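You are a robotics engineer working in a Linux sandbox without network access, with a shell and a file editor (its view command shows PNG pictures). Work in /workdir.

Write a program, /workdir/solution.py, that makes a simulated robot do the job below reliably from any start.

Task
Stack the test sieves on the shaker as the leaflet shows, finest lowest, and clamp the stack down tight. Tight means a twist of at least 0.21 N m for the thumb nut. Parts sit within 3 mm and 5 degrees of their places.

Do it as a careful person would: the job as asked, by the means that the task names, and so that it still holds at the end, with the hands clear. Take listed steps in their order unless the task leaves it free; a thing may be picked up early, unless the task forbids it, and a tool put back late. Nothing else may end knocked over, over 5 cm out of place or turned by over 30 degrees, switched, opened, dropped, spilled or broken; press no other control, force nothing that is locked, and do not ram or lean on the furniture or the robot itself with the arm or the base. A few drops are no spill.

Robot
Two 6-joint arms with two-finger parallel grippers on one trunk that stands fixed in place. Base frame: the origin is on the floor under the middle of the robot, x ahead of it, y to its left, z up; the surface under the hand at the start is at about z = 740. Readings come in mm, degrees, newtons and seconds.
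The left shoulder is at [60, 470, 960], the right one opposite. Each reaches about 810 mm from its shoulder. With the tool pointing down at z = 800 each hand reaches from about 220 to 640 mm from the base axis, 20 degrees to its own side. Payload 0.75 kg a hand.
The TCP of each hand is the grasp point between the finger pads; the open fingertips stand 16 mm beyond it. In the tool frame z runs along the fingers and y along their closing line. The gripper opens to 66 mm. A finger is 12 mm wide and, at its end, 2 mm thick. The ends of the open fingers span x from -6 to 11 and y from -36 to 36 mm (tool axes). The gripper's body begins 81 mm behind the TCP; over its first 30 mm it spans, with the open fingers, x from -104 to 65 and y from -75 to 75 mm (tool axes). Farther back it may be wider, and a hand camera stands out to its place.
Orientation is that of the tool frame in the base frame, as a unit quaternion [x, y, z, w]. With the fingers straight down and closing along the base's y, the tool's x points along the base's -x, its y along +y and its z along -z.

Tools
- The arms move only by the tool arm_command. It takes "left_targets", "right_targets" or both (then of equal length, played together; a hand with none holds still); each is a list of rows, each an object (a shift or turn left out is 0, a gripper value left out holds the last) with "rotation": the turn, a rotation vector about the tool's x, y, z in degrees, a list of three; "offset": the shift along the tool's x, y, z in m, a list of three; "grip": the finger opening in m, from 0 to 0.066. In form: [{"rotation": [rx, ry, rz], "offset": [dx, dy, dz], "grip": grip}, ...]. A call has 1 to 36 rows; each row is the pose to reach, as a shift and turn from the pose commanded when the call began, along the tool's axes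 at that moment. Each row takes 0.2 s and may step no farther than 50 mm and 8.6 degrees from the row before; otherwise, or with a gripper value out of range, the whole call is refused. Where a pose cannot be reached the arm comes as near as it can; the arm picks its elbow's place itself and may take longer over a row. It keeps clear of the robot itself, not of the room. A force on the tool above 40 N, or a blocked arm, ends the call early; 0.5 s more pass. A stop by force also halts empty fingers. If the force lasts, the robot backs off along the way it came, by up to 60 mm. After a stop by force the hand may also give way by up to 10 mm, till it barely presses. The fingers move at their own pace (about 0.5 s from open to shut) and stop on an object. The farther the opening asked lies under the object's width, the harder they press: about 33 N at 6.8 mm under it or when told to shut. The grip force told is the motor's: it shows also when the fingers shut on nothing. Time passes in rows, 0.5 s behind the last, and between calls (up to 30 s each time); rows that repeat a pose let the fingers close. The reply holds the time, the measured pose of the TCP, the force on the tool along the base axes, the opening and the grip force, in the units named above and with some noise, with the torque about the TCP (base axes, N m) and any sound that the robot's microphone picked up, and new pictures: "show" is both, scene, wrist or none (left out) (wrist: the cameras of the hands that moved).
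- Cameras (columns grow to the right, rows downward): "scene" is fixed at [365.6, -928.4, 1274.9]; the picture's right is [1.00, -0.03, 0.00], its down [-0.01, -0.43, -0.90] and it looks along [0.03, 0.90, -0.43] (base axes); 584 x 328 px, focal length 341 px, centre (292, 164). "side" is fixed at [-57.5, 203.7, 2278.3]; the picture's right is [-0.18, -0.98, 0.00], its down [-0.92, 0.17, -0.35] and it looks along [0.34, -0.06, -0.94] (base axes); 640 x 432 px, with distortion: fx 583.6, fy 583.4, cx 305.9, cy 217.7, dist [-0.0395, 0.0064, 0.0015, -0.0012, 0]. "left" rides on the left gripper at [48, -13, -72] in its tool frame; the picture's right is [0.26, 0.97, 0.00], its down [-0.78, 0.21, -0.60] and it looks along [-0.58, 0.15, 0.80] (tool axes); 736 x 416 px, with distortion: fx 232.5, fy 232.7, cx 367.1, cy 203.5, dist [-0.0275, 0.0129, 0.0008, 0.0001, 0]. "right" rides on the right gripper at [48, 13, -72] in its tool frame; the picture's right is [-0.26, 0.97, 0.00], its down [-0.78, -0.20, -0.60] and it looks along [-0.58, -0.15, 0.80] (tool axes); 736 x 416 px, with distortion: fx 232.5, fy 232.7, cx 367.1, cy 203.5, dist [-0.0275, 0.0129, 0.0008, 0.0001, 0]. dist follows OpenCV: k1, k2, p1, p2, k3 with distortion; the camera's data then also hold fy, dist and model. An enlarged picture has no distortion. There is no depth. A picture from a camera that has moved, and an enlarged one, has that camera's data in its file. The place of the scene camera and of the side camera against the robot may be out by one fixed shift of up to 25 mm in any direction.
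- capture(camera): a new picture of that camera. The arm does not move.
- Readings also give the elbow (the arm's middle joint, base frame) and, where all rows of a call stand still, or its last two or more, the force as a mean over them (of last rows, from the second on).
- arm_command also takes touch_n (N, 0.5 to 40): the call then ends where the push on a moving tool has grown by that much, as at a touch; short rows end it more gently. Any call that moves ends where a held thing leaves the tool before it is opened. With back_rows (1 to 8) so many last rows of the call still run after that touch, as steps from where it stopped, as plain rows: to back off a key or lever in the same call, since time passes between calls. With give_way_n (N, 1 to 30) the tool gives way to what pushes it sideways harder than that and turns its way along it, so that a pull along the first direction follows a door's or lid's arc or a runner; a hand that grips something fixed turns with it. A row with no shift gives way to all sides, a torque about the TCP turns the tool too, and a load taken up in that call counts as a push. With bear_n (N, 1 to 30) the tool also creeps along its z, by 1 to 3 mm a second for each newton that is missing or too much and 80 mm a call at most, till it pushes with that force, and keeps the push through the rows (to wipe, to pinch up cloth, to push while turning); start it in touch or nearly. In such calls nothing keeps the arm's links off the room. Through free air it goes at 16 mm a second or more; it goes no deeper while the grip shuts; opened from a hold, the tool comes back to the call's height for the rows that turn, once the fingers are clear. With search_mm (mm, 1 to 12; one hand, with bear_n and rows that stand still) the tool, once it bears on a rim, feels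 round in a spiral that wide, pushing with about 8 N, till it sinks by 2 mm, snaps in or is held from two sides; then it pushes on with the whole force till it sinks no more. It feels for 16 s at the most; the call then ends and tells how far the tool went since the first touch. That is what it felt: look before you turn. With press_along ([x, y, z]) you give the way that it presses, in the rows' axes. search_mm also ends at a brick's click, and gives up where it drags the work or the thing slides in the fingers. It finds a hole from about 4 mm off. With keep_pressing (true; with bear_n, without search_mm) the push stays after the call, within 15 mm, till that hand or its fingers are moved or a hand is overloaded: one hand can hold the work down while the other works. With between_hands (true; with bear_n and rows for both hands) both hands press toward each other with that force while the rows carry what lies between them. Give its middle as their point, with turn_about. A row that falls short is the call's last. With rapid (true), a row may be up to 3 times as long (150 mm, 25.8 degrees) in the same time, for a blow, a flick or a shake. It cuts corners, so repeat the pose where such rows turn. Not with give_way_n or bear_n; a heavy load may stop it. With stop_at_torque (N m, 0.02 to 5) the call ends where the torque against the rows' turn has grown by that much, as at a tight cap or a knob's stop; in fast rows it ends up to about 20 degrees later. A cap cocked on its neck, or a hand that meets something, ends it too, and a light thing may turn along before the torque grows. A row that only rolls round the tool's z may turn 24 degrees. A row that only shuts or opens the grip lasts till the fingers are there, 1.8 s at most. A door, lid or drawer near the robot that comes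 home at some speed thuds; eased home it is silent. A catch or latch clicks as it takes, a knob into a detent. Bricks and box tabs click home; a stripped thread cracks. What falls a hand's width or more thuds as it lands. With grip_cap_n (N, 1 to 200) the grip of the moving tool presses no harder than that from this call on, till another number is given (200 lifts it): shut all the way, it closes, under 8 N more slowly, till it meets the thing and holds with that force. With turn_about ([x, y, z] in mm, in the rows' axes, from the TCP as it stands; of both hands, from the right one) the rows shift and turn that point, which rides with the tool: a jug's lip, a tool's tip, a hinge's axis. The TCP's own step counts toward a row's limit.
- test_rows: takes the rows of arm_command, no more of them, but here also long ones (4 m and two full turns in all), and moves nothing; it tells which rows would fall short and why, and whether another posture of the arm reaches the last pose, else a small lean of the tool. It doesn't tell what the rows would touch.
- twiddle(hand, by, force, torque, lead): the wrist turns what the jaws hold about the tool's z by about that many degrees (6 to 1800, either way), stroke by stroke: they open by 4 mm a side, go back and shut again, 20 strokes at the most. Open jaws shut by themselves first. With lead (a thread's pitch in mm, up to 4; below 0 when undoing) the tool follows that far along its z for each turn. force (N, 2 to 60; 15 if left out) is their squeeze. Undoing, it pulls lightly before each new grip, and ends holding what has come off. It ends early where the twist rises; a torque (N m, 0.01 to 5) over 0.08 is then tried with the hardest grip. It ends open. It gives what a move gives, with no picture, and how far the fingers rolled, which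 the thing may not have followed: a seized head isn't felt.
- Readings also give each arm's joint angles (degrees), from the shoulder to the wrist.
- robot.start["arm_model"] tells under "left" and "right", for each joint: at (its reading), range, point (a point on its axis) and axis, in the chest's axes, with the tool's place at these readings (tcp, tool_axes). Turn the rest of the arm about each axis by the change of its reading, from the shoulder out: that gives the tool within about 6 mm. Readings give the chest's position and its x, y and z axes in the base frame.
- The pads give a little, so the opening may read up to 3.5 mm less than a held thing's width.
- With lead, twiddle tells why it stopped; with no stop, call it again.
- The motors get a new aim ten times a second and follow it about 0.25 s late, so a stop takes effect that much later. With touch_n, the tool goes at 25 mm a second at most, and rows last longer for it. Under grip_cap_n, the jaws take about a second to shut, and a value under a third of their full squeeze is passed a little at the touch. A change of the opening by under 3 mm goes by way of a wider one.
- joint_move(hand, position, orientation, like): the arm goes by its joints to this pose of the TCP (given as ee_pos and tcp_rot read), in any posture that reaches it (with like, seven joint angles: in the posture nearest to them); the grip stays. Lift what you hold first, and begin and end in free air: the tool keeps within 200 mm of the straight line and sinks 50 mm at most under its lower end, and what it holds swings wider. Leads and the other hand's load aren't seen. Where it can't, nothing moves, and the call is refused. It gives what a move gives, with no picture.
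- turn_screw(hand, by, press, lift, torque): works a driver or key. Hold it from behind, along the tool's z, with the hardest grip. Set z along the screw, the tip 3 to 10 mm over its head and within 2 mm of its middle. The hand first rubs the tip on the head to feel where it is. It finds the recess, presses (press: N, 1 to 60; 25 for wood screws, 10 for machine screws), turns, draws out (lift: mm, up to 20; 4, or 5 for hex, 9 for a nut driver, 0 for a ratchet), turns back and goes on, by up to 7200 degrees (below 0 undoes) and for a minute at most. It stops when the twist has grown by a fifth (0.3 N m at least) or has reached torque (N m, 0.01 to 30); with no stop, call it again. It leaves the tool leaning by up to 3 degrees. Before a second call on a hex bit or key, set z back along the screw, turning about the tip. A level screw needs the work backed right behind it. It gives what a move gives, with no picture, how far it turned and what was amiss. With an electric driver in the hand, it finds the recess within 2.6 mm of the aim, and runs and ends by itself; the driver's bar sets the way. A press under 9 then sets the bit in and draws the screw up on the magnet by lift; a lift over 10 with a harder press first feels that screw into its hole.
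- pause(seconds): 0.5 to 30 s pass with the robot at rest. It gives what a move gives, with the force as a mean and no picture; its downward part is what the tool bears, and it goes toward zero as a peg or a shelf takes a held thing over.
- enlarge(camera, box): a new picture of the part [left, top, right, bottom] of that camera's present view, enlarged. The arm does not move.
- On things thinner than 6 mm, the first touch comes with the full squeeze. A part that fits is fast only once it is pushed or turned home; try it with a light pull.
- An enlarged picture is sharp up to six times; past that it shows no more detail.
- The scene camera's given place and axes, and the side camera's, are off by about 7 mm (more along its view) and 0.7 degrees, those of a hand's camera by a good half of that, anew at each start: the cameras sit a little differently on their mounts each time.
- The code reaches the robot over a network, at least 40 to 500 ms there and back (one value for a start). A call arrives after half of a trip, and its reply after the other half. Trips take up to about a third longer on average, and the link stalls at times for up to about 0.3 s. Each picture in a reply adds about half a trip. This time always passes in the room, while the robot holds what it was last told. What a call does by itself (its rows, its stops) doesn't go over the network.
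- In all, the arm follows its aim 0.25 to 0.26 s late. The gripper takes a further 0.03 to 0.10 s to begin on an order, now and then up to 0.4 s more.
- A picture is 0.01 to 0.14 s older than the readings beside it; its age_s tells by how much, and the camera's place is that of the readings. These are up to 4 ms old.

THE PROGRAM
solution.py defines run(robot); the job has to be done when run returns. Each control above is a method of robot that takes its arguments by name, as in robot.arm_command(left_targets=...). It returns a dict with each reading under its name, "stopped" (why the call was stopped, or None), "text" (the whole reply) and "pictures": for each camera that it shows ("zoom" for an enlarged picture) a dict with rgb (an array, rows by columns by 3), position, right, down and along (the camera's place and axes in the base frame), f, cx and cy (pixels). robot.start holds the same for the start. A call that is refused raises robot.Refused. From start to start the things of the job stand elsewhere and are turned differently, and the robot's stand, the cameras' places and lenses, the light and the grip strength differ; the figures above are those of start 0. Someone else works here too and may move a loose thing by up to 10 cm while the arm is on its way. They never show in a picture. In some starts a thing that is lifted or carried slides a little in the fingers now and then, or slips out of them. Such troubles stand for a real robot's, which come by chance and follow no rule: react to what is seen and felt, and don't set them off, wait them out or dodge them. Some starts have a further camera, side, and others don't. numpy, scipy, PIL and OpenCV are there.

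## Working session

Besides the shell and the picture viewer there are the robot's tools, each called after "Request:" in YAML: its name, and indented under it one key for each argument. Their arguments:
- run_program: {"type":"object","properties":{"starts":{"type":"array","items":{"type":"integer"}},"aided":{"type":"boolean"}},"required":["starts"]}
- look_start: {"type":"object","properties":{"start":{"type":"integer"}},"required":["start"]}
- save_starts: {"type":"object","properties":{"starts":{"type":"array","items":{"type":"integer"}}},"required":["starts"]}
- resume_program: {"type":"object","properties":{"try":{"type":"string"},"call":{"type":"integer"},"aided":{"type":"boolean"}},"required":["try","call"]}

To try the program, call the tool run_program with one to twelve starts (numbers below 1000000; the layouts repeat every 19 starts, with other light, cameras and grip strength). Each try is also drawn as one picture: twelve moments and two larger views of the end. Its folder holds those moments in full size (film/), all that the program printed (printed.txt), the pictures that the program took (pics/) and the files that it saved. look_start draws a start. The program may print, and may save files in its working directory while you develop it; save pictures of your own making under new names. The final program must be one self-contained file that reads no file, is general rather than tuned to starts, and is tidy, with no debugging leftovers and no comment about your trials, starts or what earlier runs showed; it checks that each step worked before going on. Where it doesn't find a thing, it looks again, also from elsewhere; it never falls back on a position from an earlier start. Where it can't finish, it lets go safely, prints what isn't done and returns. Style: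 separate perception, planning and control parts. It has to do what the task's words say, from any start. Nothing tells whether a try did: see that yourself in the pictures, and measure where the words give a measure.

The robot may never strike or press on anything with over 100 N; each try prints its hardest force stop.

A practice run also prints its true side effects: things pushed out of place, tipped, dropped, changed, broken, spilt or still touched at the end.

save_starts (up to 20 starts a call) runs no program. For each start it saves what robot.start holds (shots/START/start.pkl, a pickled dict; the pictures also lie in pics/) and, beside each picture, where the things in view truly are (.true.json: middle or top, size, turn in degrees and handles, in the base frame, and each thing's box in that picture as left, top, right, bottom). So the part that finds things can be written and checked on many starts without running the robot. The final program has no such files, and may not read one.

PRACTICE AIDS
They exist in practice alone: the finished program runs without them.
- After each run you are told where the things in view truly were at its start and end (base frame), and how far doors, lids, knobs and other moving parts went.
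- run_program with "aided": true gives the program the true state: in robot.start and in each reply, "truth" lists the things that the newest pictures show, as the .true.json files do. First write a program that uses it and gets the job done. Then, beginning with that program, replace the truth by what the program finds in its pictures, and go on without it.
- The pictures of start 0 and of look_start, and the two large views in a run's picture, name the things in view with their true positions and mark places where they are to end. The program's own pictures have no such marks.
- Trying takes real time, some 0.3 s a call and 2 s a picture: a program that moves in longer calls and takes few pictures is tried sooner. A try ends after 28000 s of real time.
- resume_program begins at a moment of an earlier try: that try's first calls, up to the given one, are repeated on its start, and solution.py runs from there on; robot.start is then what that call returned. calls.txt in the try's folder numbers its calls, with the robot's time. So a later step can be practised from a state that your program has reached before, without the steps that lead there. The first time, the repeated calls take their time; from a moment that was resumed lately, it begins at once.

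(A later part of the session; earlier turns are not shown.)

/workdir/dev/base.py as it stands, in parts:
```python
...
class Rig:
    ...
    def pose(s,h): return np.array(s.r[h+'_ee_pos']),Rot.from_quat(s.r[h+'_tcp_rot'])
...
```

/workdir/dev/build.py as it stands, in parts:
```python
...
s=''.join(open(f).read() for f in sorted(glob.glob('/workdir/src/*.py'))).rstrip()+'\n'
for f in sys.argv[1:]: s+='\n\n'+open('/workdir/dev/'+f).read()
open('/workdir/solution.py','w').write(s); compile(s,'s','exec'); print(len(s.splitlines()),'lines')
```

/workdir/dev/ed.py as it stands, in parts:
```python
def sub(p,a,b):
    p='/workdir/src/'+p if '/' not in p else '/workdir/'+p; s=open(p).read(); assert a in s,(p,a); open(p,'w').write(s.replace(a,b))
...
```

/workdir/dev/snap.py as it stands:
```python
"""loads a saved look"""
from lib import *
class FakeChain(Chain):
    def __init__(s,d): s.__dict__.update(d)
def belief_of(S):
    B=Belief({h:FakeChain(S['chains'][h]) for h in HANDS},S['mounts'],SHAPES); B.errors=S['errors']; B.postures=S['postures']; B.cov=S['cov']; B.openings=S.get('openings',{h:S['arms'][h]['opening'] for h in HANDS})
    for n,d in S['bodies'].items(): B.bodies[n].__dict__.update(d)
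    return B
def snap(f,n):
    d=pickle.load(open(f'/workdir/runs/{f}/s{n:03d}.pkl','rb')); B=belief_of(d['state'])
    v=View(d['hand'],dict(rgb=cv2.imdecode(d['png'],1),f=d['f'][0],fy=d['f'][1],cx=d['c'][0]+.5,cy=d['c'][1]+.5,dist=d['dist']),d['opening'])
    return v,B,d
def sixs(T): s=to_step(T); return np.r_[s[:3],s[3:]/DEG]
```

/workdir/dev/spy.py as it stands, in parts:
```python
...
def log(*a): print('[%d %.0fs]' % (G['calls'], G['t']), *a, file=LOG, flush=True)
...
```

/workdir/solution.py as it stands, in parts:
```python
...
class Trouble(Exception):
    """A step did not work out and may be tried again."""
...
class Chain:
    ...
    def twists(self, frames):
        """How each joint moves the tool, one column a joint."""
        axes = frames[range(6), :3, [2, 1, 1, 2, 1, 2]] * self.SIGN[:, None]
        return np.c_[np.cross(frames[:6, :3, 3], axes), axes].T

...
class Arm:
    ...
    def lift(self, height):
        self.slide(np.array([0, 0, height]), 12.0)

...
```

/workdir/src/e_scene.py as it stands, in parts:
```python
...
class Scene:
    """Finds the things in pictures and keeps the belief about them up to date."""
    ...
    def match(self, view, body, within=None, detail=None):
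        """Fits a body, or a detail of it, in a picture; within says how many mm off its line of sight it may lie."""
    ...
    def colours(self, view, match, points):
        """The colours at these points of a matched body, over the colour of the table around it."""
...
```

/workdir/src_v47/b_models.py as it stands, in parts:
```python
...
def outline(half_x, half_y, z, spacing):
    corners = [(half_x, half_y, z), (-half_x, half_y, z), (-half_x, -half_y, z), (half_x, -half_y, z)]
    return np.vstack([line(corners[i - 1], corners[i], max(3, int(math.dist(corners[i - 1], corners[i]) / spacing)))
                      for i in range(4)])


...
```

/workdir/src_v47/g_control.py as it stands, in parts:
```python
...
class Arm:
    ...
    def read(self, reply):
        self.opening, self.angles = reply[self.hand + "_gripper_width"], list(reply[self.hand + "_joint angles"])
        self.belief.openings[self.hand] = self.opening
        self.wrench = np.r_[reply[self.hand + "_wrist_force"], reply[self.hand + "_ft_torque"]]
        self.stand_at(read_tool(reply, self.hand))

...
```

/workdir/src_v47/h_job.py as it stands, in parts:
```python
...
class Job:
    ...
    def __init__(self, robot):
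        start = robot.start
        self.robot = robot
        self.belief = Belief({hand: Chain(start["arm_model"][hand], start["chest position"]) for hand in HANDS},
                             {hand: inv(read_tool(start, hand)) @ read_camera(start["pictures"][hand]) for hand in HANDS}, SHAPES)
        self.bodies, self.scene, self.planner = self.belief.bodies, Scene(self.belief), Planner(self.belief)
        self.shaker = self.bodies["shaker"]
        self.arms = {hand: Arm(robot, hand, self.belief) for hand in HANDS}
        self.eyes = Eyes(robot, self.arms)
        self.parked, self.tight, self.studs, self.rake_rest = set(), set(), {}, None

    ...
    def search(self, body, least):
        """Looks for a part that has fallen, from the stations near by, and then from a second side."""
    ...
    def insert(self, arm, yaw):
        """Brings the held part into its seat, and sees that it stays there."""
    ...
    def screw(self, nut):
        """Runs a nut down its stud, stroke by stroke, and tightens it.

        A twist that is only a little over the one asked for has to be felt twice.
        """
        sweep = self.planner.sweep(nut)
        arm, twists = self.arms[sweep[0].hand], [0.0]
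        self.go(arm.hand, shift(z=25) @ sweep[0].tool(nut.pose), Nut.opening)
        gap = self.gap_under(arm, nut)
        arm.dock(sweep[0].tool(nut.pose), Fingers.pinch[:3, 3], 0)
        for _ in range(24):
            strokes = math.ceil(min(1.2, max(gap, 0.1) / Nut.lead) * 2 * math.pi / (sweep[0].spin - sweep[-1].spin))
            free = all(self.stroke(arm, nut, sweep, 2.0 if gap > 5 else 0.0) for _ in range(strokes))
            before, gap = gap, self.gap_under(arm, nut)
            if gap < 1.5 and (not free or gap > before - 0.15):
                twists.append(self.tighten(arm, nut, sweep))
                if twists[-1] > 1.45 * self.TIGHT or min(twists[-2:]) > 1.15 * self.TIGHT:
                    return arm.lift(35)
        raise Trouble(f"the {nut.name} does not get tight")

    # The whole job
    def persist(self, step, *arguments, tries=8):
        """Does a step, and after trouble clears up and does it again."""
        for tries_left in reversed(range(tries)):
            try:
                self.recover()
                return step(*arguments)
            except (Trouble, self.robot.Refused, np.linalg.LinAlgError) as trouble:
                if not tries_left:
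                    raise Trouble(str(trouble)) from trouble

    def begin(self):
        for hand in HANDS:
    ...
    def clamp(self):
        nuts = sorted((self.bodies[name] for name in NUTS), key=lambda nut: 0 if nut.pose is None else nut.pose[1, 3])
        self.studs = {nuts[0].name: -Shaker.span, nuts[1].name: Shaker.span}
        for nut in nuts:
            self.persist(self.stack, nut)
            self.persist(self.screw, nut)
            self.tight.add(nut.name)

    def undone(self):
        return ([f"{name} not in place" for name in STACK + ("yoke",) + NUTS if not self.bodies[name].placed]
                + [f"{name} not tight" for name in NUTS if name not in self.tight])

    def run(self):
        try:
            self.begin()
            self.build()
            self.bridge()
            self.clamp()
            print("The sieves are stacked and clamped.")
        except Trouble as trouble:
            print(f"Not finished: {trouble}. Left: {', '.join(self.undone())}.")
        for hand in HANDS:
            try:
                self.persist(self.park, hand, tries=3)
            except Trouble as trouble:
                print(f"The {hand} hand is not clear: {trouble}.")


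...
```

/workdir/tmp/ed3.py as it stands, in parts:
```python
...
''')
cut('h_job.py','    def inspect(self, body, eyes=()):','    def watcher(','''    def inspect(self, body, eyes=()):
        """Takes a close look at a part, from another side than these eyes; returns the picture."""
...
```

```bash
cd /workdir; grep -HE "MISTURN|TROUBLE|REFUSED|TWIST|DRIFT|FALLEN|Error" runs/047_*/log.txt | sed 's/runs.047_start//; s/.log.txt//' | cut -c1-150
```

```text
115:[89 153s]  MISTURN purple True 0.5 looks 1
115:[115 197s]  MISTURN blue True -2.0 looks 1
115:[147 242s]  MISTURN green True 0.0 looks 1
115:[151 253s] TROUBLE Trouble('the yellow is not where it was')
115:[181 297s]  MISTURN yellow True 2.5 looks 1
115:[226 364s]  MISTURN orange True 1.5 looks 1
115:[254 406s]  MISTURN red True 2.5 looks 1
115:[310 491s]  MISTURN black True 6.5 looks 1
115:[335 519s]  MISTURN black True 3.0 looks 1
115:[420 650s]  DRIFT 1.2 [-0.95  0.8 ]
115:[569 942s]  TWIST 0.51
115:[683 1206s]  TWIST 0.42000000000000004
122:[70 113s]  MISTURN purple True 0.8 looks 1
122:[100 165s]  MISTURN blue True 0.0 looks 2
122:[131 205s]  MISTURN green True -1.0 looks 1
122:[166 252s]  MISTURN yellow True -2.5 looks 1
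122:[193 298s]  MISTURN orange True 0.5 looks 1
122:[230 344s]  MISTURN red True -0.5 looks 1
122:[260 384s]  MISTURN black True -2.0 looks 1
122:[264 393s] TROUBLE Trouble('the cover is not where it was')
122:[370 538s]  DRIFT 2.4 [1.16 2.05]
122:[453 649s]  DRIFT 0.7 [0.66 0.29]
122:[578 905s]  TWIST 0.4700000000000001
122:[693 1170s]  TWIST 0.43
126:[116 187s]  MISTURN purple True 2.0 looks 1
126:[144 232s]  MISTURN blue True -2.5 looks 1
126:[172 277s]  MISTURN green True -2.5 looks 1
126:[200 320s]  MISTURN yellow True 0.5 looks 1
126:[237 380s]  MISTURN orange True -1.5 looks 1
126:[270 430s]  MISTURN red True 1.0 looks 1
126:[315 510s]  MISTURN black True -1.0 looks 1
126:[470 762s]  DRIFT 0.5 [ 0.39 -0.28]
126:[609 1061s]  TWIST 0.42999999999999994
126:[717 1312s]  TWIST 0.51
127:[81 157s] TROUBLE Trouble('the pan is not in the hand')
127:[155 276s]  MISTURN purple True 1.0 looks 1
127:[186 324s]  MISTURN blue True -3.5 looks 1
127:[209 355s]  MISTURN blue True 0.5 looks 1
127:[242 410s]  MISTURN green True -1.5 looks 1
127:[272 461s]  MISTURN yellow True -0.5 looks 1
127:[302 516s]  MISTURN orange True 0.5 looks 1
127:[334 570s]  MISTURN red True 1.0 looks 1
127:[382 661s]  MISTURN black True -1.0 looks 1
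127:[465 817s]  DRIFT 1.6 [-0.95 -1.28]
127:[636 1194s]  TWIST 0.42000000000000004
127:[789 1532s]  TWIST 0.44000000000000006
```

View /workdir/runs/047_start127/film.png

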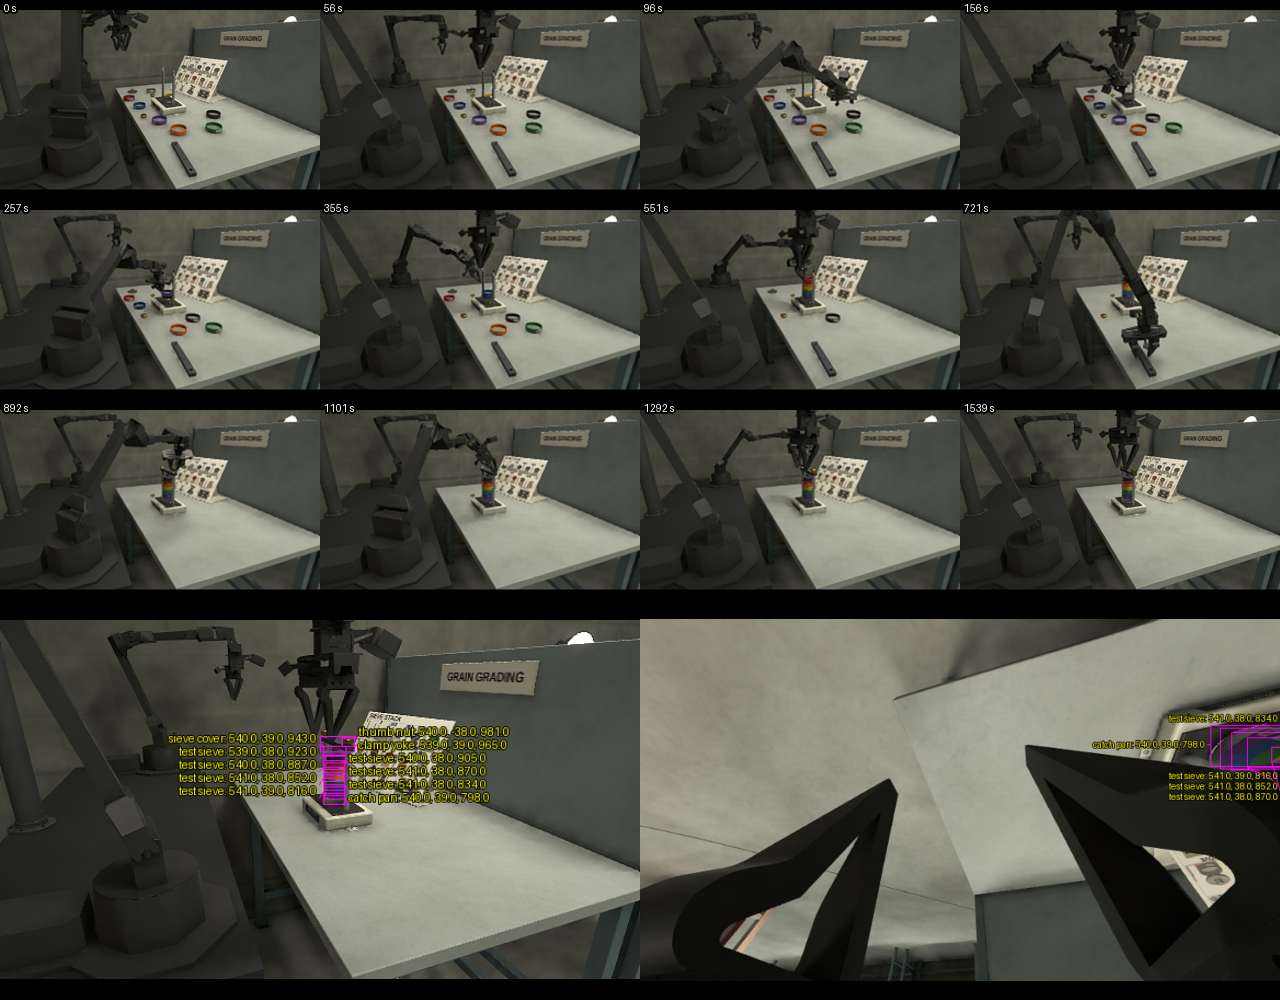

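```bash
cd /workdir; python - <<'E'
import sys; sys.path.insert(0,'/workdir/dev')
from ed import *
sub('h_job.py','''self.parked, self.tight, self.studs, self.rake_rest = set(), set(), {}, None''','''self.parked, self.twists, self.studs, self.rake_rest = set(), {}, {}, None''')
sub('h_job.py','''        """Runs a nut down its stud, stroke by stroke, and tightens it.
''','''        """Runs a nut down its stud, stroke by stroke, tightens it and tells what twist it bore.
''')
sub('h_job.py','''                    return arm.lift(35)
''','''                    arm.lift(35)
                    return twists[-1]
''')
sub('h_job.py','''                    raise Trouble(str(trouble)) from trouble
''','''                    raise Trouble(str(trouble)) from trouble
                print(f"Trying again: {trouble}.")
''')
sub('h_job.py','''            self.persist(self.screw, nut)
            self.tight.add(nut.name)
''','''            self.twists[nut.name] = self.persist(self.screw, nut)
''')
sub('h_job.py','''if name not in self.tight])''','''if name not in self.twists])''')
sub('h_job.py','''            print("The sieves are stacked and clamped.")
''','''            print("The sieves are stacked and clamped; the nuts bore {:.2f} and {:.2f} N m.".format(*self.twists.values()))
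''')
E
grep -n "tight\b\|twists" src/h_job.py; python dev/build.py; tail -5 solution.py; grep -c "pickle\|open(" solution.py; cp -r src src_v48; md5sum solution.py
```

```text
21:        self.parked, self.twists, self.studs, self.rake_rest = set(), {}, {}, None
525:        friction, twists = arm.wrench[5], [0.0]
529:            twists.append(arm.wrench[5] - friction)
530:            if min(twists[-2:]) > 2 * self.TIGHT:
534:        return sorted(twists)[-2]
542:        arm, twists = self.arms[sweep[0].hand], [0.0]
551:                twists.append(self.tighten(arm, nut, sweep))
552:                if twists[-1] > 1.45 * self.TIGHT or min(twists[-2:]) > 1.15 * self.TIGHT:
554:                    return twists[-1]
555:        raise Trouble(f"the {nut.name} does not get tight")
599:            self.twists[nut.name] = self.persist(self.screw, nut)
603:                + [f"{name} not tight" for name in NUTS if name not in self.twists])
611:            print("The sieves are stacked and clamped; the nuts bore {:.2f} and {:.2f} N m.".format(*self.twists.values()))
2343 lines
                print(f"The {hand} hand is not clear: {trouble}.")


def run(robot):
    Job(robot).run()
0
45a878de96fb1c3ea1dcd8a9292c294a  solution.py
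```

Request:
run_program:
  starts: [1001,1002,1003,1004,1005,1006,1007,1008,1009,1010]

```text
start 1001: the program ran to its end; ended at 1338 s after 728 calls; force stops 0; side effects: none; picture: runs/048_start1001/film.png
truly, at the start (base frame, mm): catch pan middle [552.0, 404.0, 752.0], turned 80.0 degrees; test sieve middle [420.0, -133.0, 752.0], turned -69.0 degrees; test sieve middle [381.0, 109.0, 752.0], turned -68.0 degrees; test sieve middle [626.0, -301.0, 752.0], turned 4.0 degrees; test sieve middle [626.0, 210.0, 752.0], turned 103.0 degrees; test sieve middle [465.0, -261.0, 752.0], turned -82.0 degrees; test sieve middle [354.0, 283.0, 752.0], turned 7.0 degrees; test sieve middle [720.0, -169.0, 752.0], turned -128.0 degrees; sieve cover middle [416.0, 455.0, 753.0], turned 93.0 degrees; clamp yoke middle [391.0, -442.0, 747.0], turned -97.0 degrees; thumb nut middle [527.0, 292.0, 749.0], turned 180.0 degrees; thumb nut middle [362.0, -47.0, 749.0], turned -100.0 degrees
truly, at the end (base frame, mm): catch pan middle [540.0, 40.0, 798.0], turned -12.0 degrees; test sieve middle [540.0, 40.0, 816.0], turned 91.0 degrees; test sieve middle [541.0, 40.0, 834.0], turned -91.0 degrees; test sieve middle [541.0, 39.0, 852.0], turned 91.0 degrees; test sieve middle [540.0, 39.0, 870.0], turned 89.0 degrees; test sieve middle [540.0, 38.0, 887.0], turned -90.0 degrees; test sieve middle [540.0, 39.0, 905.0], turned 90.0 degrees; test sieve middle [541.0, 39.0, 923.0], turned -92.0 degrees; sieve cover middle [540.0, 39.0, 943.0], turned 93.0 degrees; clamp yoke middle [539.0, 40.0, 965.0], turned 90.0 degrees; thumb nut middle [540.0, 118.0, 981.0], turned 168.0 degrees; thumb nut middle [540.0, -38.0, 981.0], turned -92.0 degrees
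Trying again: the purple is not where it was.
The sieves are stacked and clamped; the nuts bore 0.49 and 0.51 N m.

start 1002: the program ran to its end; ended at 1277 s after 636 calls; force stops 0; side effects: none; picture: runs/048_start1002/film.png
truly, at the start (base frame, mm): catch pan middle [480.0, 534.0, 752.0], turned 91.0 degrees; test sieve middle [444.0, -18.0, 752.0], turned -98.0 degrees; test sieve middle [375.0, 203.0, 752.0], turned 171.0 degrees; test sieve middle [614.0, -85.0, 752.0], turned -81.0 degrees; test sieve middle [602.0, 431.0, 752.0], turned -158.0 degrees; test sieve middle [486.0, -149.0, 752.0], turned 125.0 degrees; test sieve middle [368.0, 539.0, 752.0], turned 21.0 degrees; test sieve middle [678.0, 84.0, 752.0], turned -11.0 degrees; sieve cover middle [596.0, 640.0, 753.0], turned 30.0 degrees; clamp yoke middle [464.0, -265.0, 747.0], turned 13.0 degrees; thumb nut middle [408.0, 90.0, 749.0], turned 112.0 degrees; thumb nut middle [443.0, 347.0, 749.0], turned -160.0 degrees
truly, at the end (base frame, mm): catch pan middle [540.0, 189.0, 798.0], turned 3.0 degrees; test sieve middle [540.0, 189.0, 816.0], turned -91.0 degrees; test sieve middle [541.0, 189.0, 834.0], turned 90.0 degrees; test sieve middle [541.0, 189.0, 852.0], turned -92.0 degrees; test sieve middle [540.0, 189.0, 870.0], turned -88.0 degrees; test sieve middle [540.0, 189.0, 887.0], turned 90.0 degrees; test sieve middle [540.0, 189.0, 905.0], turned -89.0 degrees; test sieve middle [540.0, 189.0, 923.0], turned -90.0 degrees; sieve cover middle [540.0, 190.0, 943.0], turned -30.0 degrees; clamp yoke middle [541.0, 189.0, 965.0], turned 90.0 degrees; thumb nut middle [540.0, 112.0, 981.0], turned 58.0 degrees; thumb nut middle [540.0, 268.0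, 981.0], turned -168.0 degrees
Trying again: the yellow is not where it was.
The sieves are stacked and clamped; the nuts bore 0.49 and 0.48 N m.

start 1003: the program ran to its end; ended at 574 s after 415 calls; force stops 0; side effects: none; picture: runs/048_start1003/film.png
truly, at the start (base frame, mm): catch pan middle [599.0, 447.0, 752.0], turned -92.0 degrees; test sieve middle [382.0, 156.0, 752.0], turned 10.0 degrees; test sieve middle [391.0, 22.0, 752.0], turned -29.0 degrees; test sieve middle [458.0, -104.0, 752.0], turned -110.0 degrees; test sieve middle [666.0, 270.0, 752.0], turned -115.0 degrees; test sieve middle [387.0, -219.0, 752.0], turned 165.0 degrees; test sieve middle [449.0, 394.0, 752.0], turned -96.0 degrees; test sieve middle [644.0, -53.0, 752.0], turned 82.0 degrees; sieve cover middle [432.0, 520.0, 753.0], turned 168.0 degrees; clamp yoke middle [558.0, -303.0, 747.0], turned -179.0 degrees; thumb nut middle [351.0, 279.0, 749.0], turned -171.0 degrees; thumb nut middle [531.0, 289.0, 749.0], turned 177.0 degrees
truly, at the end (base frame, mm): catch pan middle [540.0, 89.0, 798.0], turned -1.0 degrees; test sieve middle [539.0, 89.0, 816.0], turned 88.0 degrees; test sieve middle [539.0, 88.0, 834.0], turned 89.0 degrees; test sieve middle [539.0, 89.0, 852.0], turned -89.0 degrees; test sieve middle [539.0, 89.0, 870.0], turned -92.0 degrees; test sieve middle [539.0, 89.0, 887.0], turned -89.0 degrees; test sieve middle [538.0, 88.0, 905.0], turned 90.0 degrees; test sieve middle [538.0, 88.0, 923.0], turned 90.0 degrees; sieve cover middle [539.0, 88.0, 943.0], turned 63.0 degrees; clamp yoke middle [540.0, 90.0, 965.0], turned -90.0 degrees; thumb nut middle [351.0, 279.0, 749.0], turned -171.0 degrees; thumb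 nut middle [531.0, 289.0, 749.0], turned 177.0 degrees
Trying again: the left arm stopped: stopped in row 1 (left hand): the held thing left the tool; the commanded pose is now the measured one.
Trying again: the yoke cannot be taken off.
Trying again: the yoke cannot be taken off.
Trying again: the yoke cannot be taken off.
Trying again: the yoke cannot be taken off.
Trying again: the yoke cannot be taken off.
Trying again: the yoke cannot be taken off.
Not finished: the yoke cannot be taken off. Left: yoke not in place, first nut not in place, second nut not in place, first nut not tight, second nut not tight.

start 1004: the program ran to its end; ended at 1376 s after 861 calls; force stops 0; side effects: none; picture: runs/048_start1004/film.png
truly, at the start (base frame, mm): catch pan middle [526.0, 218.0, 752.0], turned -141.0 degrees; test sieve middle [425.0, -151.0, 752.0], turned -128.0 degrees; test sieve middle [351.0, 199.0, 752.0], turned 80.0 degrees; test sieve middle [488.0, -268.0, 752.0], turned -101.0 degrees; test sieve middle [543.0, 466.0, 752.0], turned 17.0 degrees; test sieve middle [367.0, -290.0, 752.0], turned -83.0 degrees; test sieve middle [328.0, 399.0, 752.0], turned 20.0 degrees; test sieve middle [654.0, -149.0, 752.0], turned 140.0 degrees; sieve cover middle [436.0, 445.0, 753.0], turned 1.0 degrees; clamp yoke middle [595.0, -366.0, 747.0], turned 97.0 degrees; thumb nut middle [328.0, 71.0, 749.0], turned -153.0 degrees; thumb nut middle [333.0, 12.0, 749.0], turned -30.0 degrees
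truly, at the end (base frame, mm): catch pan middle [489.0, 40.0, 798.0], turned -36.0 degrees; test sieve middle [489.0, 40.0, 816.0], turned 90.0 degrees; test sieve middle [489.0, 40.0, 834.0], turned -89.0 degrees; test sieve middle [490.0, 40.0, 852.0], turned -87.0 degrees; test sieve middle [490.0, 40.0, 870.0], turned 91.0 degrees; test sieve middle [490.0, 40.0, 887.0], turned 88.0 degrees; test sieve middle [490.0, 41.0, 905.0], turned 88.0 degrees; test sieve middle [490.0, 41.0, 923.0], turned 91.0 degrees; sieve cover middle [491.0, 41.0, 943.0], turned -69.0 degrees; clamp yoke middle [489.0, 40.0, 965.0], turned 90.0 degrees; thumb nut middle [490.0, 118.0, 981.0], turned -150.0 degrees; thumb nut middle [490.0, -38.0, 981.0], turned -97.0 degrees
Trying again: the purple does not reach its place as it lies in the fingers.
Trying again: a pose is out of reach.
Trying again: a pose is out of reach.
Trying again: the orange does not reach its place as it lies in the fingers.
The sieves are stacked and clamped; the nuts bore 0.47 and 0.45 N m.

start 1005: the program ran to its end; ended at 1370 s after 870 calls; force stops 0; side effects: none; picture: runs/048_start1005/film.png
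truly, at the start (base frame, mm): catch pan middle [628.0, 411.0, 752.0], turned 117.0 degrees; test sieve middle [462.0, -100.0, 752.0], turned 54.0 degrees; test sieve middle [432.0, 264.0, 752.0], turned 132.0 degrees; test sieve middle [616.0, -190.0, 752.0], turned 90.0 degrees; test sieve middle [586.0, 294.0, 752.0], turned 159.0 degrees; test sieve middle [447.0, -246.0, 752.0], turned -62.0 degrees; test sieve middle [485.0, 427.0, 752.0], turned 9.0 degrees; test sieve middle [667.0, -60.0, 752.0], turned -151.0 degrees; sieve cover middle [555.0, 577.0, 753.0], turned -109.0 degrees; clamp yoke middle [573.0, -353.0, 747.0], turned -171.0 degrees; thumb nut middle [429.0, 166.0, 749.0], turned 20.0 degrees; thumb nut middle [666.0, 79.0, 749.0], turned -79.0 degrees
truly, at the end (base frame, mm): catch pan middle [539.0, 90.0, 798.0], turned 54.0 degrees; test sieve middle [539.0, 89.0, 816.0], turned 89.0 degrees; test sieve middle [539.0, 89.0, 834.0], turned -94.0 degrees; test sieve middle [539.0, 89.0, 852.0], turned -91.0 degrees; test sieve middle [540.0, 89.0, 870.0], turned -88.0 degrees; test sieve middle [540.0, 89.0, 887.0], turned -89.0 degrees; test sieve middle [540.0, 89.0, 905.0], turned -89.0 degrees; test sieve middle [540.0, 90.0, 923.0], turned -92.0 degrees; sieve cover middle [540.0, 89.0, 943.0], turned -129.0 degrees; clamp yoke middle [540.0, 89.0, 965.0], turned -91.0 degrees; thumb nut middle [540.0, 168.0, 981.0], turned -38.0 degrees; thumb nut middle [540.0, 12.0, 981.0], turned 9.0 degrees
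The sieves are stacked and clamped; the nuts bore 0.42 and 0.43 N m.

start 1006: the program ran to its end; ended at 1214 s after 722 calls; force stops 0; side effects: none; picture: runs/048_start1006/film.png
truly, at the start (base frame, mm): catch pan middle [477.0, 316.0, 752.0], turned -119.0 degrees; test sieve middle [393.0, -102.0, 752.0], turned 134.0 degrees; test sieve middle [394.0, 195.0, 752.0], turned -25.0 degrees; test sieve middle [638.0, -221.0, 752.0], turned 57.0 degrees; test sieve middle [629.0, 249.0, 752.0], turned -88.0 degrees; test sieve middle [481.0, -247.0, 752.0], turned -73.0 degrees; test sieve middle [362.0, 388.0, 752.0], turned 96.0 degrees; test sieve middle [517.0, -128.0, 752.0], turned 27.0 degrees; sieve cover middle [524.0, 487.0, 753.0], turned 44.0 degrees; clamp yoke middle [607.0, -403.0, 747.0], turned -179.0 degrees; thumb nut middle [420.0, 5.0, 749.0], turned -109.0 degrees; thumb nut middle [362.0, 41.0, 749.0], turned 159.0 degrees
truly, at the end (base frame, mm): catch pan middle [541.0, 40.0, 798.0], turned 119.0 degrees; test sieve middle [541.0, 40.0, 816.0], turned 92.0 degrees; test sieve middle [541.0, 40.0, 834.0], turned -91.0 degrees; test sieve middle [540.0, 40.0, 852.0], turned 92.0 degrees; test sieve middle [540.0, 39.0, 870.0], turned -94.0 degrees; test sieve middle [539.0, 38.0, 887.0], turned -91.0 degrees; test sieve middle [540.0, 38.0, 905.0], turned -91.0 degrees; test sieve middle [540.0, 39.0, 923.0], turned 87.0 degrees; sieve cover middle [540.0, 38.0, 943.0], turned -67.0 degrees; clamp yoke middle [541.0, 41.0, 965.0], turned 90.0 degrees; thumb nut middle [540.0, -38.0, 981.0], turned -79.0 degrees; thumb nut middle [540.0, 118.0, 981.0], turned -159.0 degrees
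Trying again: the red does not sit in its place.
Trying again: the left arm stopped: stopped in row 1 (left hand): the held thing left the tool; the commanded pose is now the measured one.
The sieves are stacked and clamped; the nuts bore 0.45 and 0.47 N m.

start 1007: the program ran to its end; ended at 1410 s after 725 calls; force stops 0; side effects: none; picture: runs/048_start1007/film.png
truly, at the start (base frame, mm): catch pan middle [408.0, 396.0, 752.0], turned 129.0 degrees; test sieve middle [492.0, -106.0, 752.0], turned -23.0 degrees; test sieve middle [334.0, 263.0, 752.0], turned -137.0 degrees; test sieve middle [561.0, -237.0, 752.0], turned 145.0 degrees; test sieve middle [585.0, 254.0, 752.0], turned -15.0 degrees; test sieve middle [380.0, -232.0, 752.0], turned 4.0 degrees; test sieve middle [461.0, 272.0, 752.0], turned -30.0 degrees; test sieve middle [341.0, 77.0, 752.0], turned -62.0 degrees; sieve cover middle [550.0, 438.0, 753.0], turned 21.0 degrees; clamp yoke middle [444.0, -385.0, 747.0], turned 144.0 degrees; thumb nut middle [621.0, 72.0, 749.0], turned -150.0 degrees; thumb nut middle [302.0, -266.0, 749.0], turned -118.0 degrees
truly, at the end (base frame, mm): catch pan middle [491.0, 90.0, 798.0], turned 22.0 degrees; test sieve middle [491.0, 90.0, 816.0], turned -91.0 degrees; test sieve middle [491.0, 90.0, 834.0], turned 90.0 degrees; test sieve middle [490.0, 90.0, 852.0], turned 92.0 degrees; test sieve middle [491.0, 90.0, 870.0], turned 89.0 degrees; test sieve middle [491.0, 90.0, 887.0], turned 91.0 degrees; test sieve middle [491.0, 89.0, 905.0], turned 91.0 degrees; test sieve middle [491.0, 90.0, 923.0], turned -90.0 degrees; sieve cover middle [491.0, 90.0, 943.0], turned 6.0 degrees; clamp yoke middle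 [490.0, 90.0, 965.0], turned -91.0 degrees; thumb nut middle [490.0, 168.0, 981.0], turned -72.0 degrees; thumb nut middle [490.0, 12.0, 981.0], turned 173.0 degrees
The sieves are stacked and clamped; the nuts bore 0.53 and 0.51 N m.

start 1008: the program ran to its end; ended at 1108 s after 651 calls; force stops 0; side effects: none; picture: runs/048_start1008/film.png
truly, at the start (base frame, mm): catch pan middle [561.0, 424.0, 752.0], turned -82.0 degrees; test sieve middle [433.0, -159.0, 752.0], turned -3.0 degrees; test sieve middle [402.0, 238.0, 752.0], turned -73.0 degrees; test sieve middle [536.0, -298.0, 752.0], turned -116.0 degrees; test sieve middle [589.0, 242.0, 752.0], turned 178.0 degrees; test sieve middle [331.0, -304.0, 752.0], turned -87.0 degrees; test sieve middle [419.0, 382.0, 752.0], turned 171.0 degrees; test sieve middle [639.0, -103.0, 752.0], turned 55.0 degrees; sieve cover middle [459.0, 537.0, 753.0], turned 42.0 degrees; clamp yoke middle [464.0, -491.0, 747.0], turned -19.0 degrees; thumb nut middle [372.0, -10.0, 749.0], turned -112.0 degrees; thumb nut middle [348.0, 107.0, 749.0], turned -180.0 degrees
truly, at the end (base frame, mm): catch pan middle [490.0, 39.0, 798.0], turned -157.0 degrees; test sieve middle [490.0, 40.0, 816.0], turned -88.0 degrees; test sieve middle [490.0, 39.0, 834.0], turned 92.0 degrees; test sieve middle [490.0, 39.0, 852.0], turned -90.0 degrees; test sieve middle [490.0, 39.0, 870.0], turned 92.0 degrees; test sieve middle [490.0, 39.0, 887.0], turned 91.0 degrees; test sieve middle [490.0, 39.0, 905.0], turned -93.0 degrees; test sieve middle [490.0, 39.0, 923.0], turned 89.0 degrees; sieve cover middle [489.0, 39.0, 943.0], turned -62.0 degrees; clamp yoke middle [489.0, 40.0,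 965.0], turned 90.0 degrees; thumb nut middle [490.0, -38.0, 981.0], turned -102.0 degrees; thumb nut middle [490.0, 118.0, 981.0], turned 157.0 degrees
The sieves are stacked and clamped; the nuts bore 0.42 and 0.45 N m.

start 1009: the program ran to its end; ended at 1203 s after 691 calls; force stops 0; side effects: none; picture: runs/048_start1009/film.png
truly, at the start (base frame, mm): catch pan middle [529.0, 547.0, 752.0], turned -15.0 degrees; test sieve middle [345.0, 2.0, 752.0], turned -102.0 degrees; test sieve middle [447.0, 427.0, 752.0], turned 150.0 degrees; test sieve middle [556.0, -125.0, 752.0], turned -99.0 degrees; test sieve middle [589.0, 408.0, 752.0], turned 153.0 degrees; test sieve middle [352.0, -109.0, 752.0], turned -99.0 degrees; test sieve middle [405.0, 563.0, 752.0], turned 121.0 degrees; test sieve middle [463.0, -1.0, 752.0], turned 2.0 degrees; sieve cover middle [578.0, 681.0, 753.0], turned 101.0 degrees; clamp yoke middle [413.0, -275.0, 747.0], turned 69.0 degrees; thumb nut middle [315.0, 209.0, 749.0], turned 157.0 degrees; thumb nut middle [307.0, 304.0, 749.0], turned 69.0 degrees
truly, at the end (base frame, mm): catch pan middle [490.0, 191.0, 798.0], turned -105.0 degrees; test sieve middle [490.0, 191.0, 816.0], turned -91.0 degrees; test sieve middle [490.0, 191.0, 834.0], turned 90.0 degrees; test sieve middle [491.0, 191.0, 852.0], turned -89.0 degrees; test sieve middle [490.0, 191.0, 870.0], turned 89.0 degrees; test sieve middle [490.0, 191.0, 887.0], turned -89.0 degrees; test sieve middle [491.0, 190.0, 905.0], turned 90.0 degrees; test sieve middle [491.0, 190.0, 923.0], turned 92.0 degrees; sieve cover middle [490.0, 190.0, 943.0], turned 41.0 degrees; clamp yoke middle [490.0, 190.0, 965.0], turned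 90.0 degrees; thumb nut middle [490.0, 112.0, 981.0], turned 88.0 degrees; thumb nut middle [490.0, 268.0, 981.0], turned 63.0 degrees
Trying again: the left arm stopped: stopped (left hand): the held thing left the tool; the commanded pose is now the measured one.
Trying again: the yoke is not where it was.
The sieves are stacked and clamped; the nuts bore 0.38 and 0.47 N m.

start 1010: the program ran to its end; ended at 1136 s after 673 calls; force stops 0; side effects: none; picture: runs/048_start1010/film.png
truly, at the start (base frame, mm): catch pan middle [501.0, 372.0, 752.0], turned 35.0 degrees; test sieve middle [379.0, -148.0, 752.0], turned 30.0 degrees; test sieve middle [349.0, 175.0, 752.0], turned 37.0 degrees; test sieve middle [698.0, -174.0, 752.0], turned -161.0 degrees; test sieve middle [607.0, 191.0, 752.0], turned -119.0 degrees; test sieve middle [413.0, -315.0, 752.0], turned -46.0 degrees; test sieve middle [339.0, 415.0, 752.0], turned -72.0 degrees; test sieve middle [536.0, -167.0, 752.0], turned 149.0 degrees; sieve cover middle [462.0, 505.0, 753.0], turned 129.0 degrees; clamp yoke middle [589.0, -385.0, 747.0], turned 24.0 degrees; thumb nut middle [331.0, -47.0, 749.0], turned 71.0 degrees; thumb nut middle [354.0, 50.0, 749.0], turned 173.0 degrees
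truly, at the end (base frame, mm): catch pan middle [490.0, 40.0, 798.0], turned -83.0 degrees; test sieve middle [491.0, 41.0, 816.0], turned 92.0 degrees; test sieve middle [490.0, 41.0, 834.0], turned 90.0 degrees; test sieve middle [490.0, 40.0, 852.0], turned -90.0 degrees; test sieve middle [490.0, 40.0, 870.0], turned -90.0 degrees; test sieve middle [490.0, 40.0, 887.0], turned -89.0 degrees; test sieve middle [490.0, 40.0, 905.0], turned 88.0 degrees; test sieve middle [489.0, 40.0, 923.0], turned 89.0 degrees; sieve cover middle [489.0, 40.0, 943.0], turned 39.0 degrees; clamp yoke middle [490.0, 39.0, 965.0], turned 90.0 degrees; thumb nut middle [490.0, -38.0, 981.0], turned 63.0 degrees; thumb nut middle [490.0, 118.0, 981.0], turned 163.0 degrees
Trying again: the green is not where it was.
The sieves are stacked and clamped; the nuts bore 0.38 and 0.44 N m.
```

```bash
cd /workdir; ls runs/048_start1003 runs/048_start1003/pics | head -20; tail -62 runs/048_start1003/calls.txt | cut -c1-200; ls runs/048_start1003/pics | tail -30
```

```text
runs/048_start1003:
calls.txt
film
film.png
pics
printed.txt
solution.py

runs/048_start1003/pics:
000_left.json
000_left.png
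000_right.json
000_right.png
000_scene.json
000_scene.png
000_side.json
000_side.png
006_zoom.json
006_zoom.png
009_zoom.json
354 470.6 s enlarge
355 471.6 s joint_move
356 472.4 s joint_move
357 473.2 s joint_move
358 474.1 s arm_command
359 475.4 s arm_command
360 475.4 s enlarge
361 482.1 s arm_command
362 486.4 s arm_command
363 486.4 s enlarge
364 486.8 s enlarge
365 490.0 s arm_command
366 490.0 s enlarge
367 490.4 s enlarge
368 491.6 s joint_move
369 492.4 s joint_move
370 492.5 s enlarge
371 492.8 s enlarge
372 493.9 s joint_move
373 494.7 s joint_move
374 495.5 s joint_move
375 496.3 s joint_move
376 497.1 s joint_move
377 498.0 s joint_move
378 498.9 s arm_command
379 500.3 s arm_command
380 500.3 s enlarge
381 504.7 s arm_command
382 508.5 s arm_command
383 508.5 s enlarge
384 512.0 s arm_command
385 516.2 s arm_command
386 516.3 s enlarge
387 520.9 s arm_command
388 525.6 s arm_command
389 525.7 s enlarge
390 526.7 s joint_move
391 527.5 s joint_move
392 527.5 s enlarge
393 528.4 s joint_move
394 529.3 s joint_move
395 530.1 s joint_move
396 531.6 s arm_command
397 532.7 s arm_command
398 532.8 s enlarge
399 533.1 s enlarge
400 535.0 s arm_command
401 537.1 s arm_command
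402 537.9 s joint_move
403 537.9 s enlarge
404 538.9 s arm_command
405 540.3 s arm_command
406 550.0 s arm_command
407 550.1 s enlarge
408 556.2 s arm_command
409 556.3 s enlarge
410 562.2 s arm_command
411 562.2 s enlarge
412 568.6 s arm_command
413 568.7 s enlarge
414 573.2 s arm_command
415 574.3 s arm_command
406_zoom.json
406_zoom.png
409_zoom.json
409_zoom.png
410_zoom.json
410_zoom.png
419_zoom.json
419_zoom.png
423_zoom.json
423_zoom.png
426_zoom.json
426_zoom.png
429_zoom.json
429_zoom.png
432_zoom.json
432_zoom.png
438_zoom.json
438_zoom.png
439_zoom.json
439_zoom.png
444_zoom.json
444_zoom.png
448_zoom.json
448_zoom.png
450_zoom.json
450_zoom.png
452_zoom.json
452_zoom.png
455_zoom.json
455_zoom.png
```

View /workdir/runs/048_start1003/film.png

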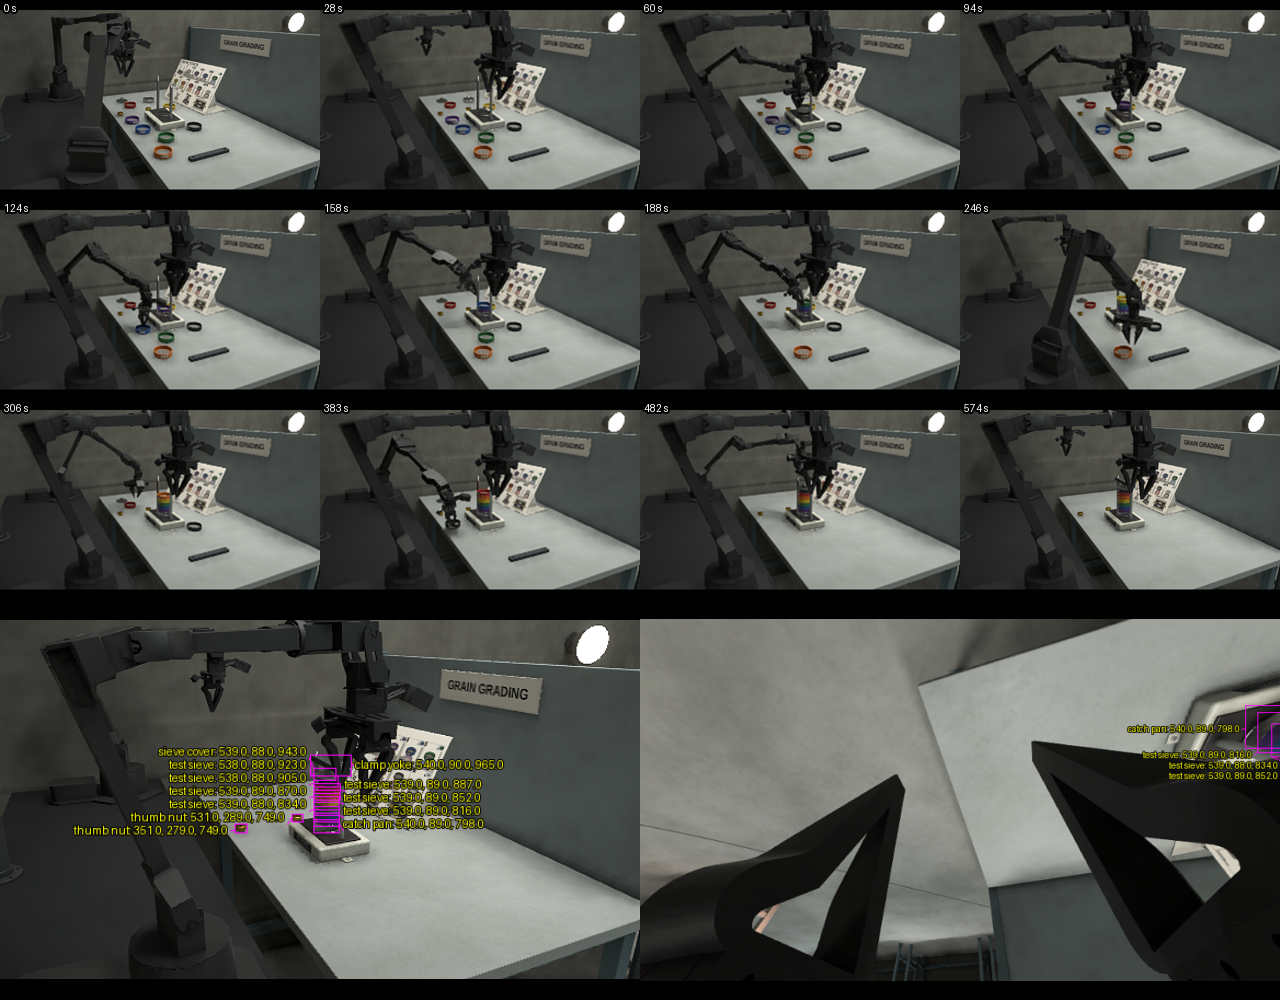

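```bash
cd /workdir; ls runs/048_start1003/pics/*.png | tail -12; python - <<'E'
import glob,cv2,numpy as np
fs=sorted(glob.glob('/workdir/runs/048_start1003/pics/*.png'))[-12:]
ims=[]
for f in fs:
    im=cv2.imread(f); im=cv2.resize(((im/255.)**.7*255).astype(np.uint8),(490,277)); cv2.putText(im,f.split('/')[-1][:3],(3,14),0,.5,(0,255,255)); ims.append(im)
cv2.imwrite('/workdir/tmp/v.png',np.vstack([np.hstack(ims[i:i+3]) for i in range(0,12,3)]))
E
```

```text
runs/048_start1003/pics/419_zoom.png
runs/048_start1003/pics/423_zoom.png
runs/048_start1003/pics/426_zoom.png
runs/048_start1003/pics/429_zoom.png
runs/048_start1003/pics/432_zoom.png
runs/048_start1003/pics/438_zoom.png
runs/048_start1003/pics/439_zoom.png
runs/048_start1003/pics/444_zoom.png
runs/048_start1003/pics/448_zoom.png
runs/048_start1003/pics/450_zoom.png
runs/048_start1003/pics/452_zoom.png
runs/048_start1003/pics/455_zoom.png
```

View /workdir/tmp/v.png

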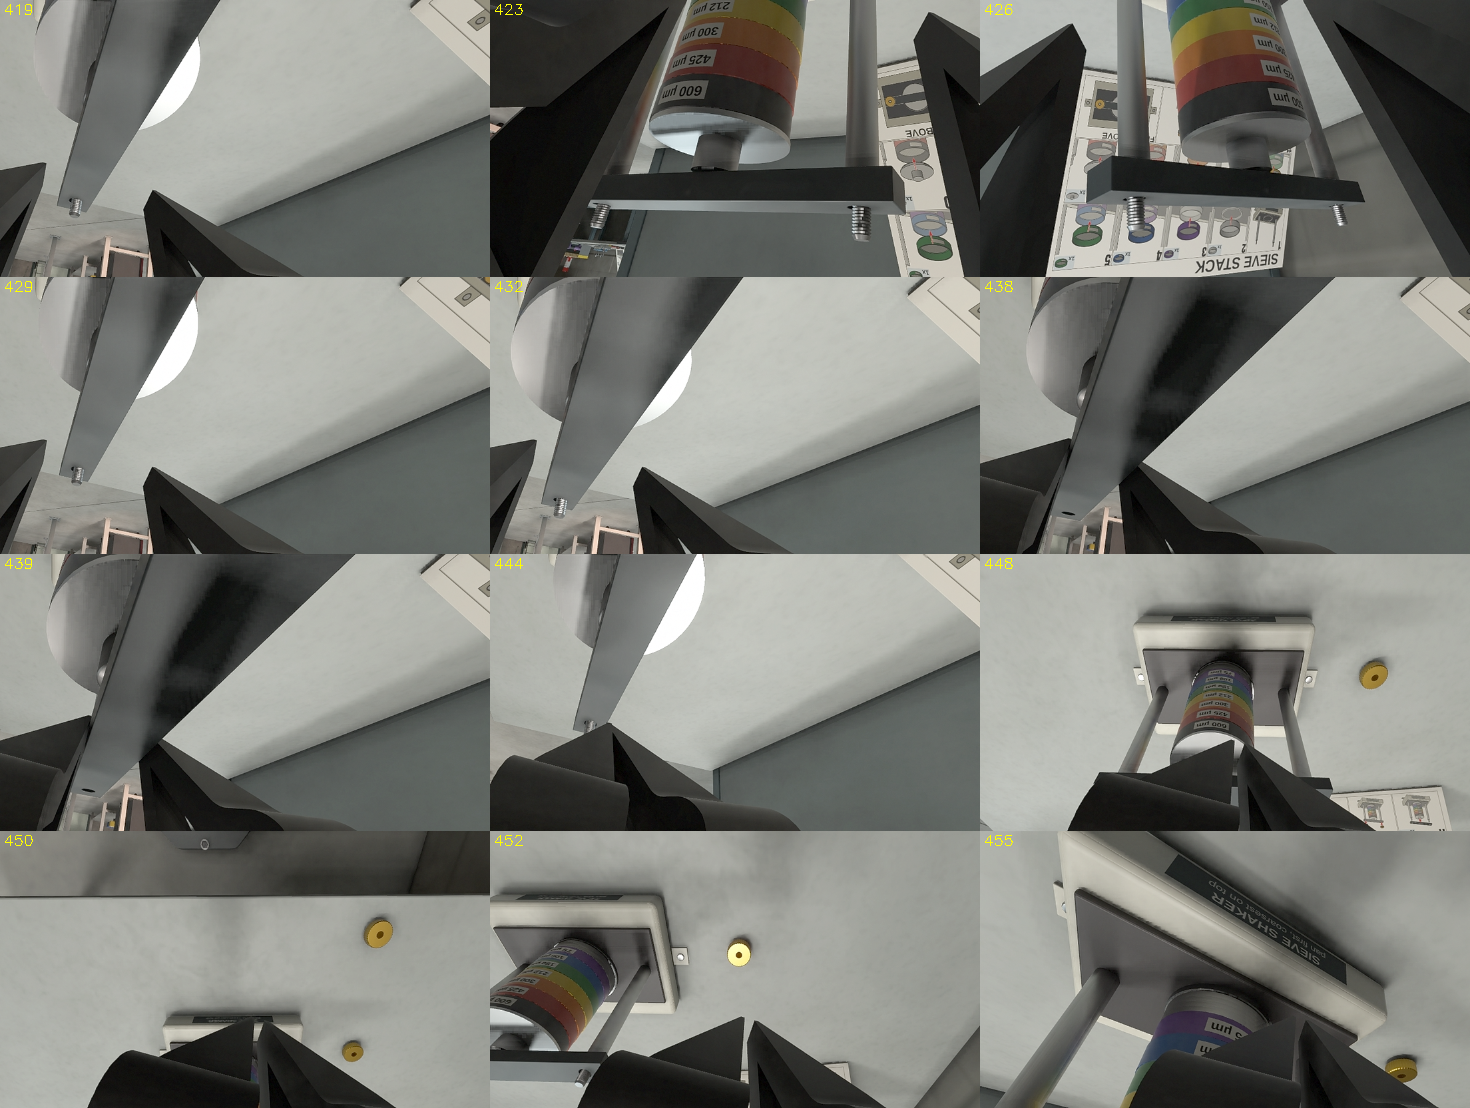

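```bash
cd /workdir; cat dev/t_slip.py; cat > tmp/yk.py <<'E'
"""lightness of true yoke matches"""
import sys; sys.path.insert(0,'/workdir/dev')
from snap import *
import re
out=[]
for f in sorted(glob.glob('/workdir/runs/04[4567]_*')):
    L=open(f+'/log.txt').read().splitlines(); n=None; ns=[]
    for l in L:
        m=re.search(r' look (\d+)',l)
        if m: n=int(m.group(1))
        m=re.search(r'track yoke OK sup \S+ sh (\S+)',l)
        if m and float(m.group(1))>.6: ns.append(n)
    for n in ns[::2]:
        v,B,d=snap(f.split('/')[-1],n); sc=Scene(B); b=B.bodies['yoke']
        if b.pose is None or b.holder: continue
        m=sc.match(v,b)
        if m.support<.7: continue
        c=sc.colours(v,m,outline(85,6,0,5)[:,:3]).mean(1)
        out.append((np.percentile(c,30),np.percentile(c,70),b.pose[2,3],f.split('/')[-1],n))
A=np.array([o[:3] for o in out]); print(len(A))
for k in (A[:,2]<800,A[:,2]>=800): print(k.sum(),np.percentile(A[k,:2],[5,50,80,90,95,99,100],axis=0).T)
print(sorted(out)[-8:])
E
python tmp/yk.py
```

```text
@hook(Job, 'travel')
def _(old, self, arm, goal, opening=None):
    rng = G.setdefault('rng', np.random.default_rng(int(abs(self.robot.start['left_ee_pos'][0]) * 100)))
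    if not arm.load or self.rake_rest or rng.random() > 0.22 or G.setdefault('drops', []).count(arm.load.name) > 0:
        return old(self, arm, goal, opening)
    if not arm.aim_known: arm.reset_aim()
    with self.planner.minding(OTHER[arm.hand]):
        path = self.planner.route(arm.hand, goal, arm.opening)
    at = np.array([(self.belief.tool(arm.hand, q) @ arm.load.pose)[:3, 3] for q in path])
    s = np.r_[0, np.cumsum(norm(np.diff(at, axis=0), axis=1))]
    i = int(np.searchsorted(s, rng.random() * s[-1])); G['drops'].append(arm.load.name)
    arm.follow(path[:i + 1]); arm.grip(arm.load.shape.opening); self.robot.pause(seconds=1); arm.lift(20); arm.grip(0)
    log('DROP', arm.load.name, 'from', (inv(self.shaker.pose) @ shift(*at[i]))[:3, 3], at[i])
    raise Stopped('injected')
268
120 [[0.3  0.41 0.48 0.52 0.6  0.64 0.69]
 [0.38 0.5  0.58 0.63 0.65 0.69 0.73]]
148 [[0.23 0.47 0.56 0.7  1.22 1.56 1.93]
 [0.35 0.52 0.64 0.9  1.54 2.05 2.54]]
[(np.float64(1.2292305845702185), np.float64(1.8903394530142579), np.float64(971.0024849482011), '044_start0', 117), (np.float64(1.2693960300169451), np.float64(1.7772028564512226), np.float64(971.0012029737675), '045_start123', 129), (np.float64(1.2797600544499639), np.float64(2.052311003333464), np.float64(971.0018282487245), '046_start131', 133), (np.float64(1.29202419401074), np.float64(1.5323218521137378), np.float64(971.0013538202877), '044_start2', 121), (np.float64(1.4823234373449523), np.float64(1.9428258143667738), np.float64(971.0010080322899), '045_start114', 124), (np.float64(1.548308329426473), np.float64(2.038280720945981), np.float64(970.999818127905), '046_start130', 109), (np.float64(1.5674395325558115), np.float64(1.9711828107176943), np.float64(970.9995178163923), '045_start120', 114), (np.float64(1.9335632183908045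), np.float64(2.544794061302682), np.float64(971.0011974415527), '046_start125', 145)]
```

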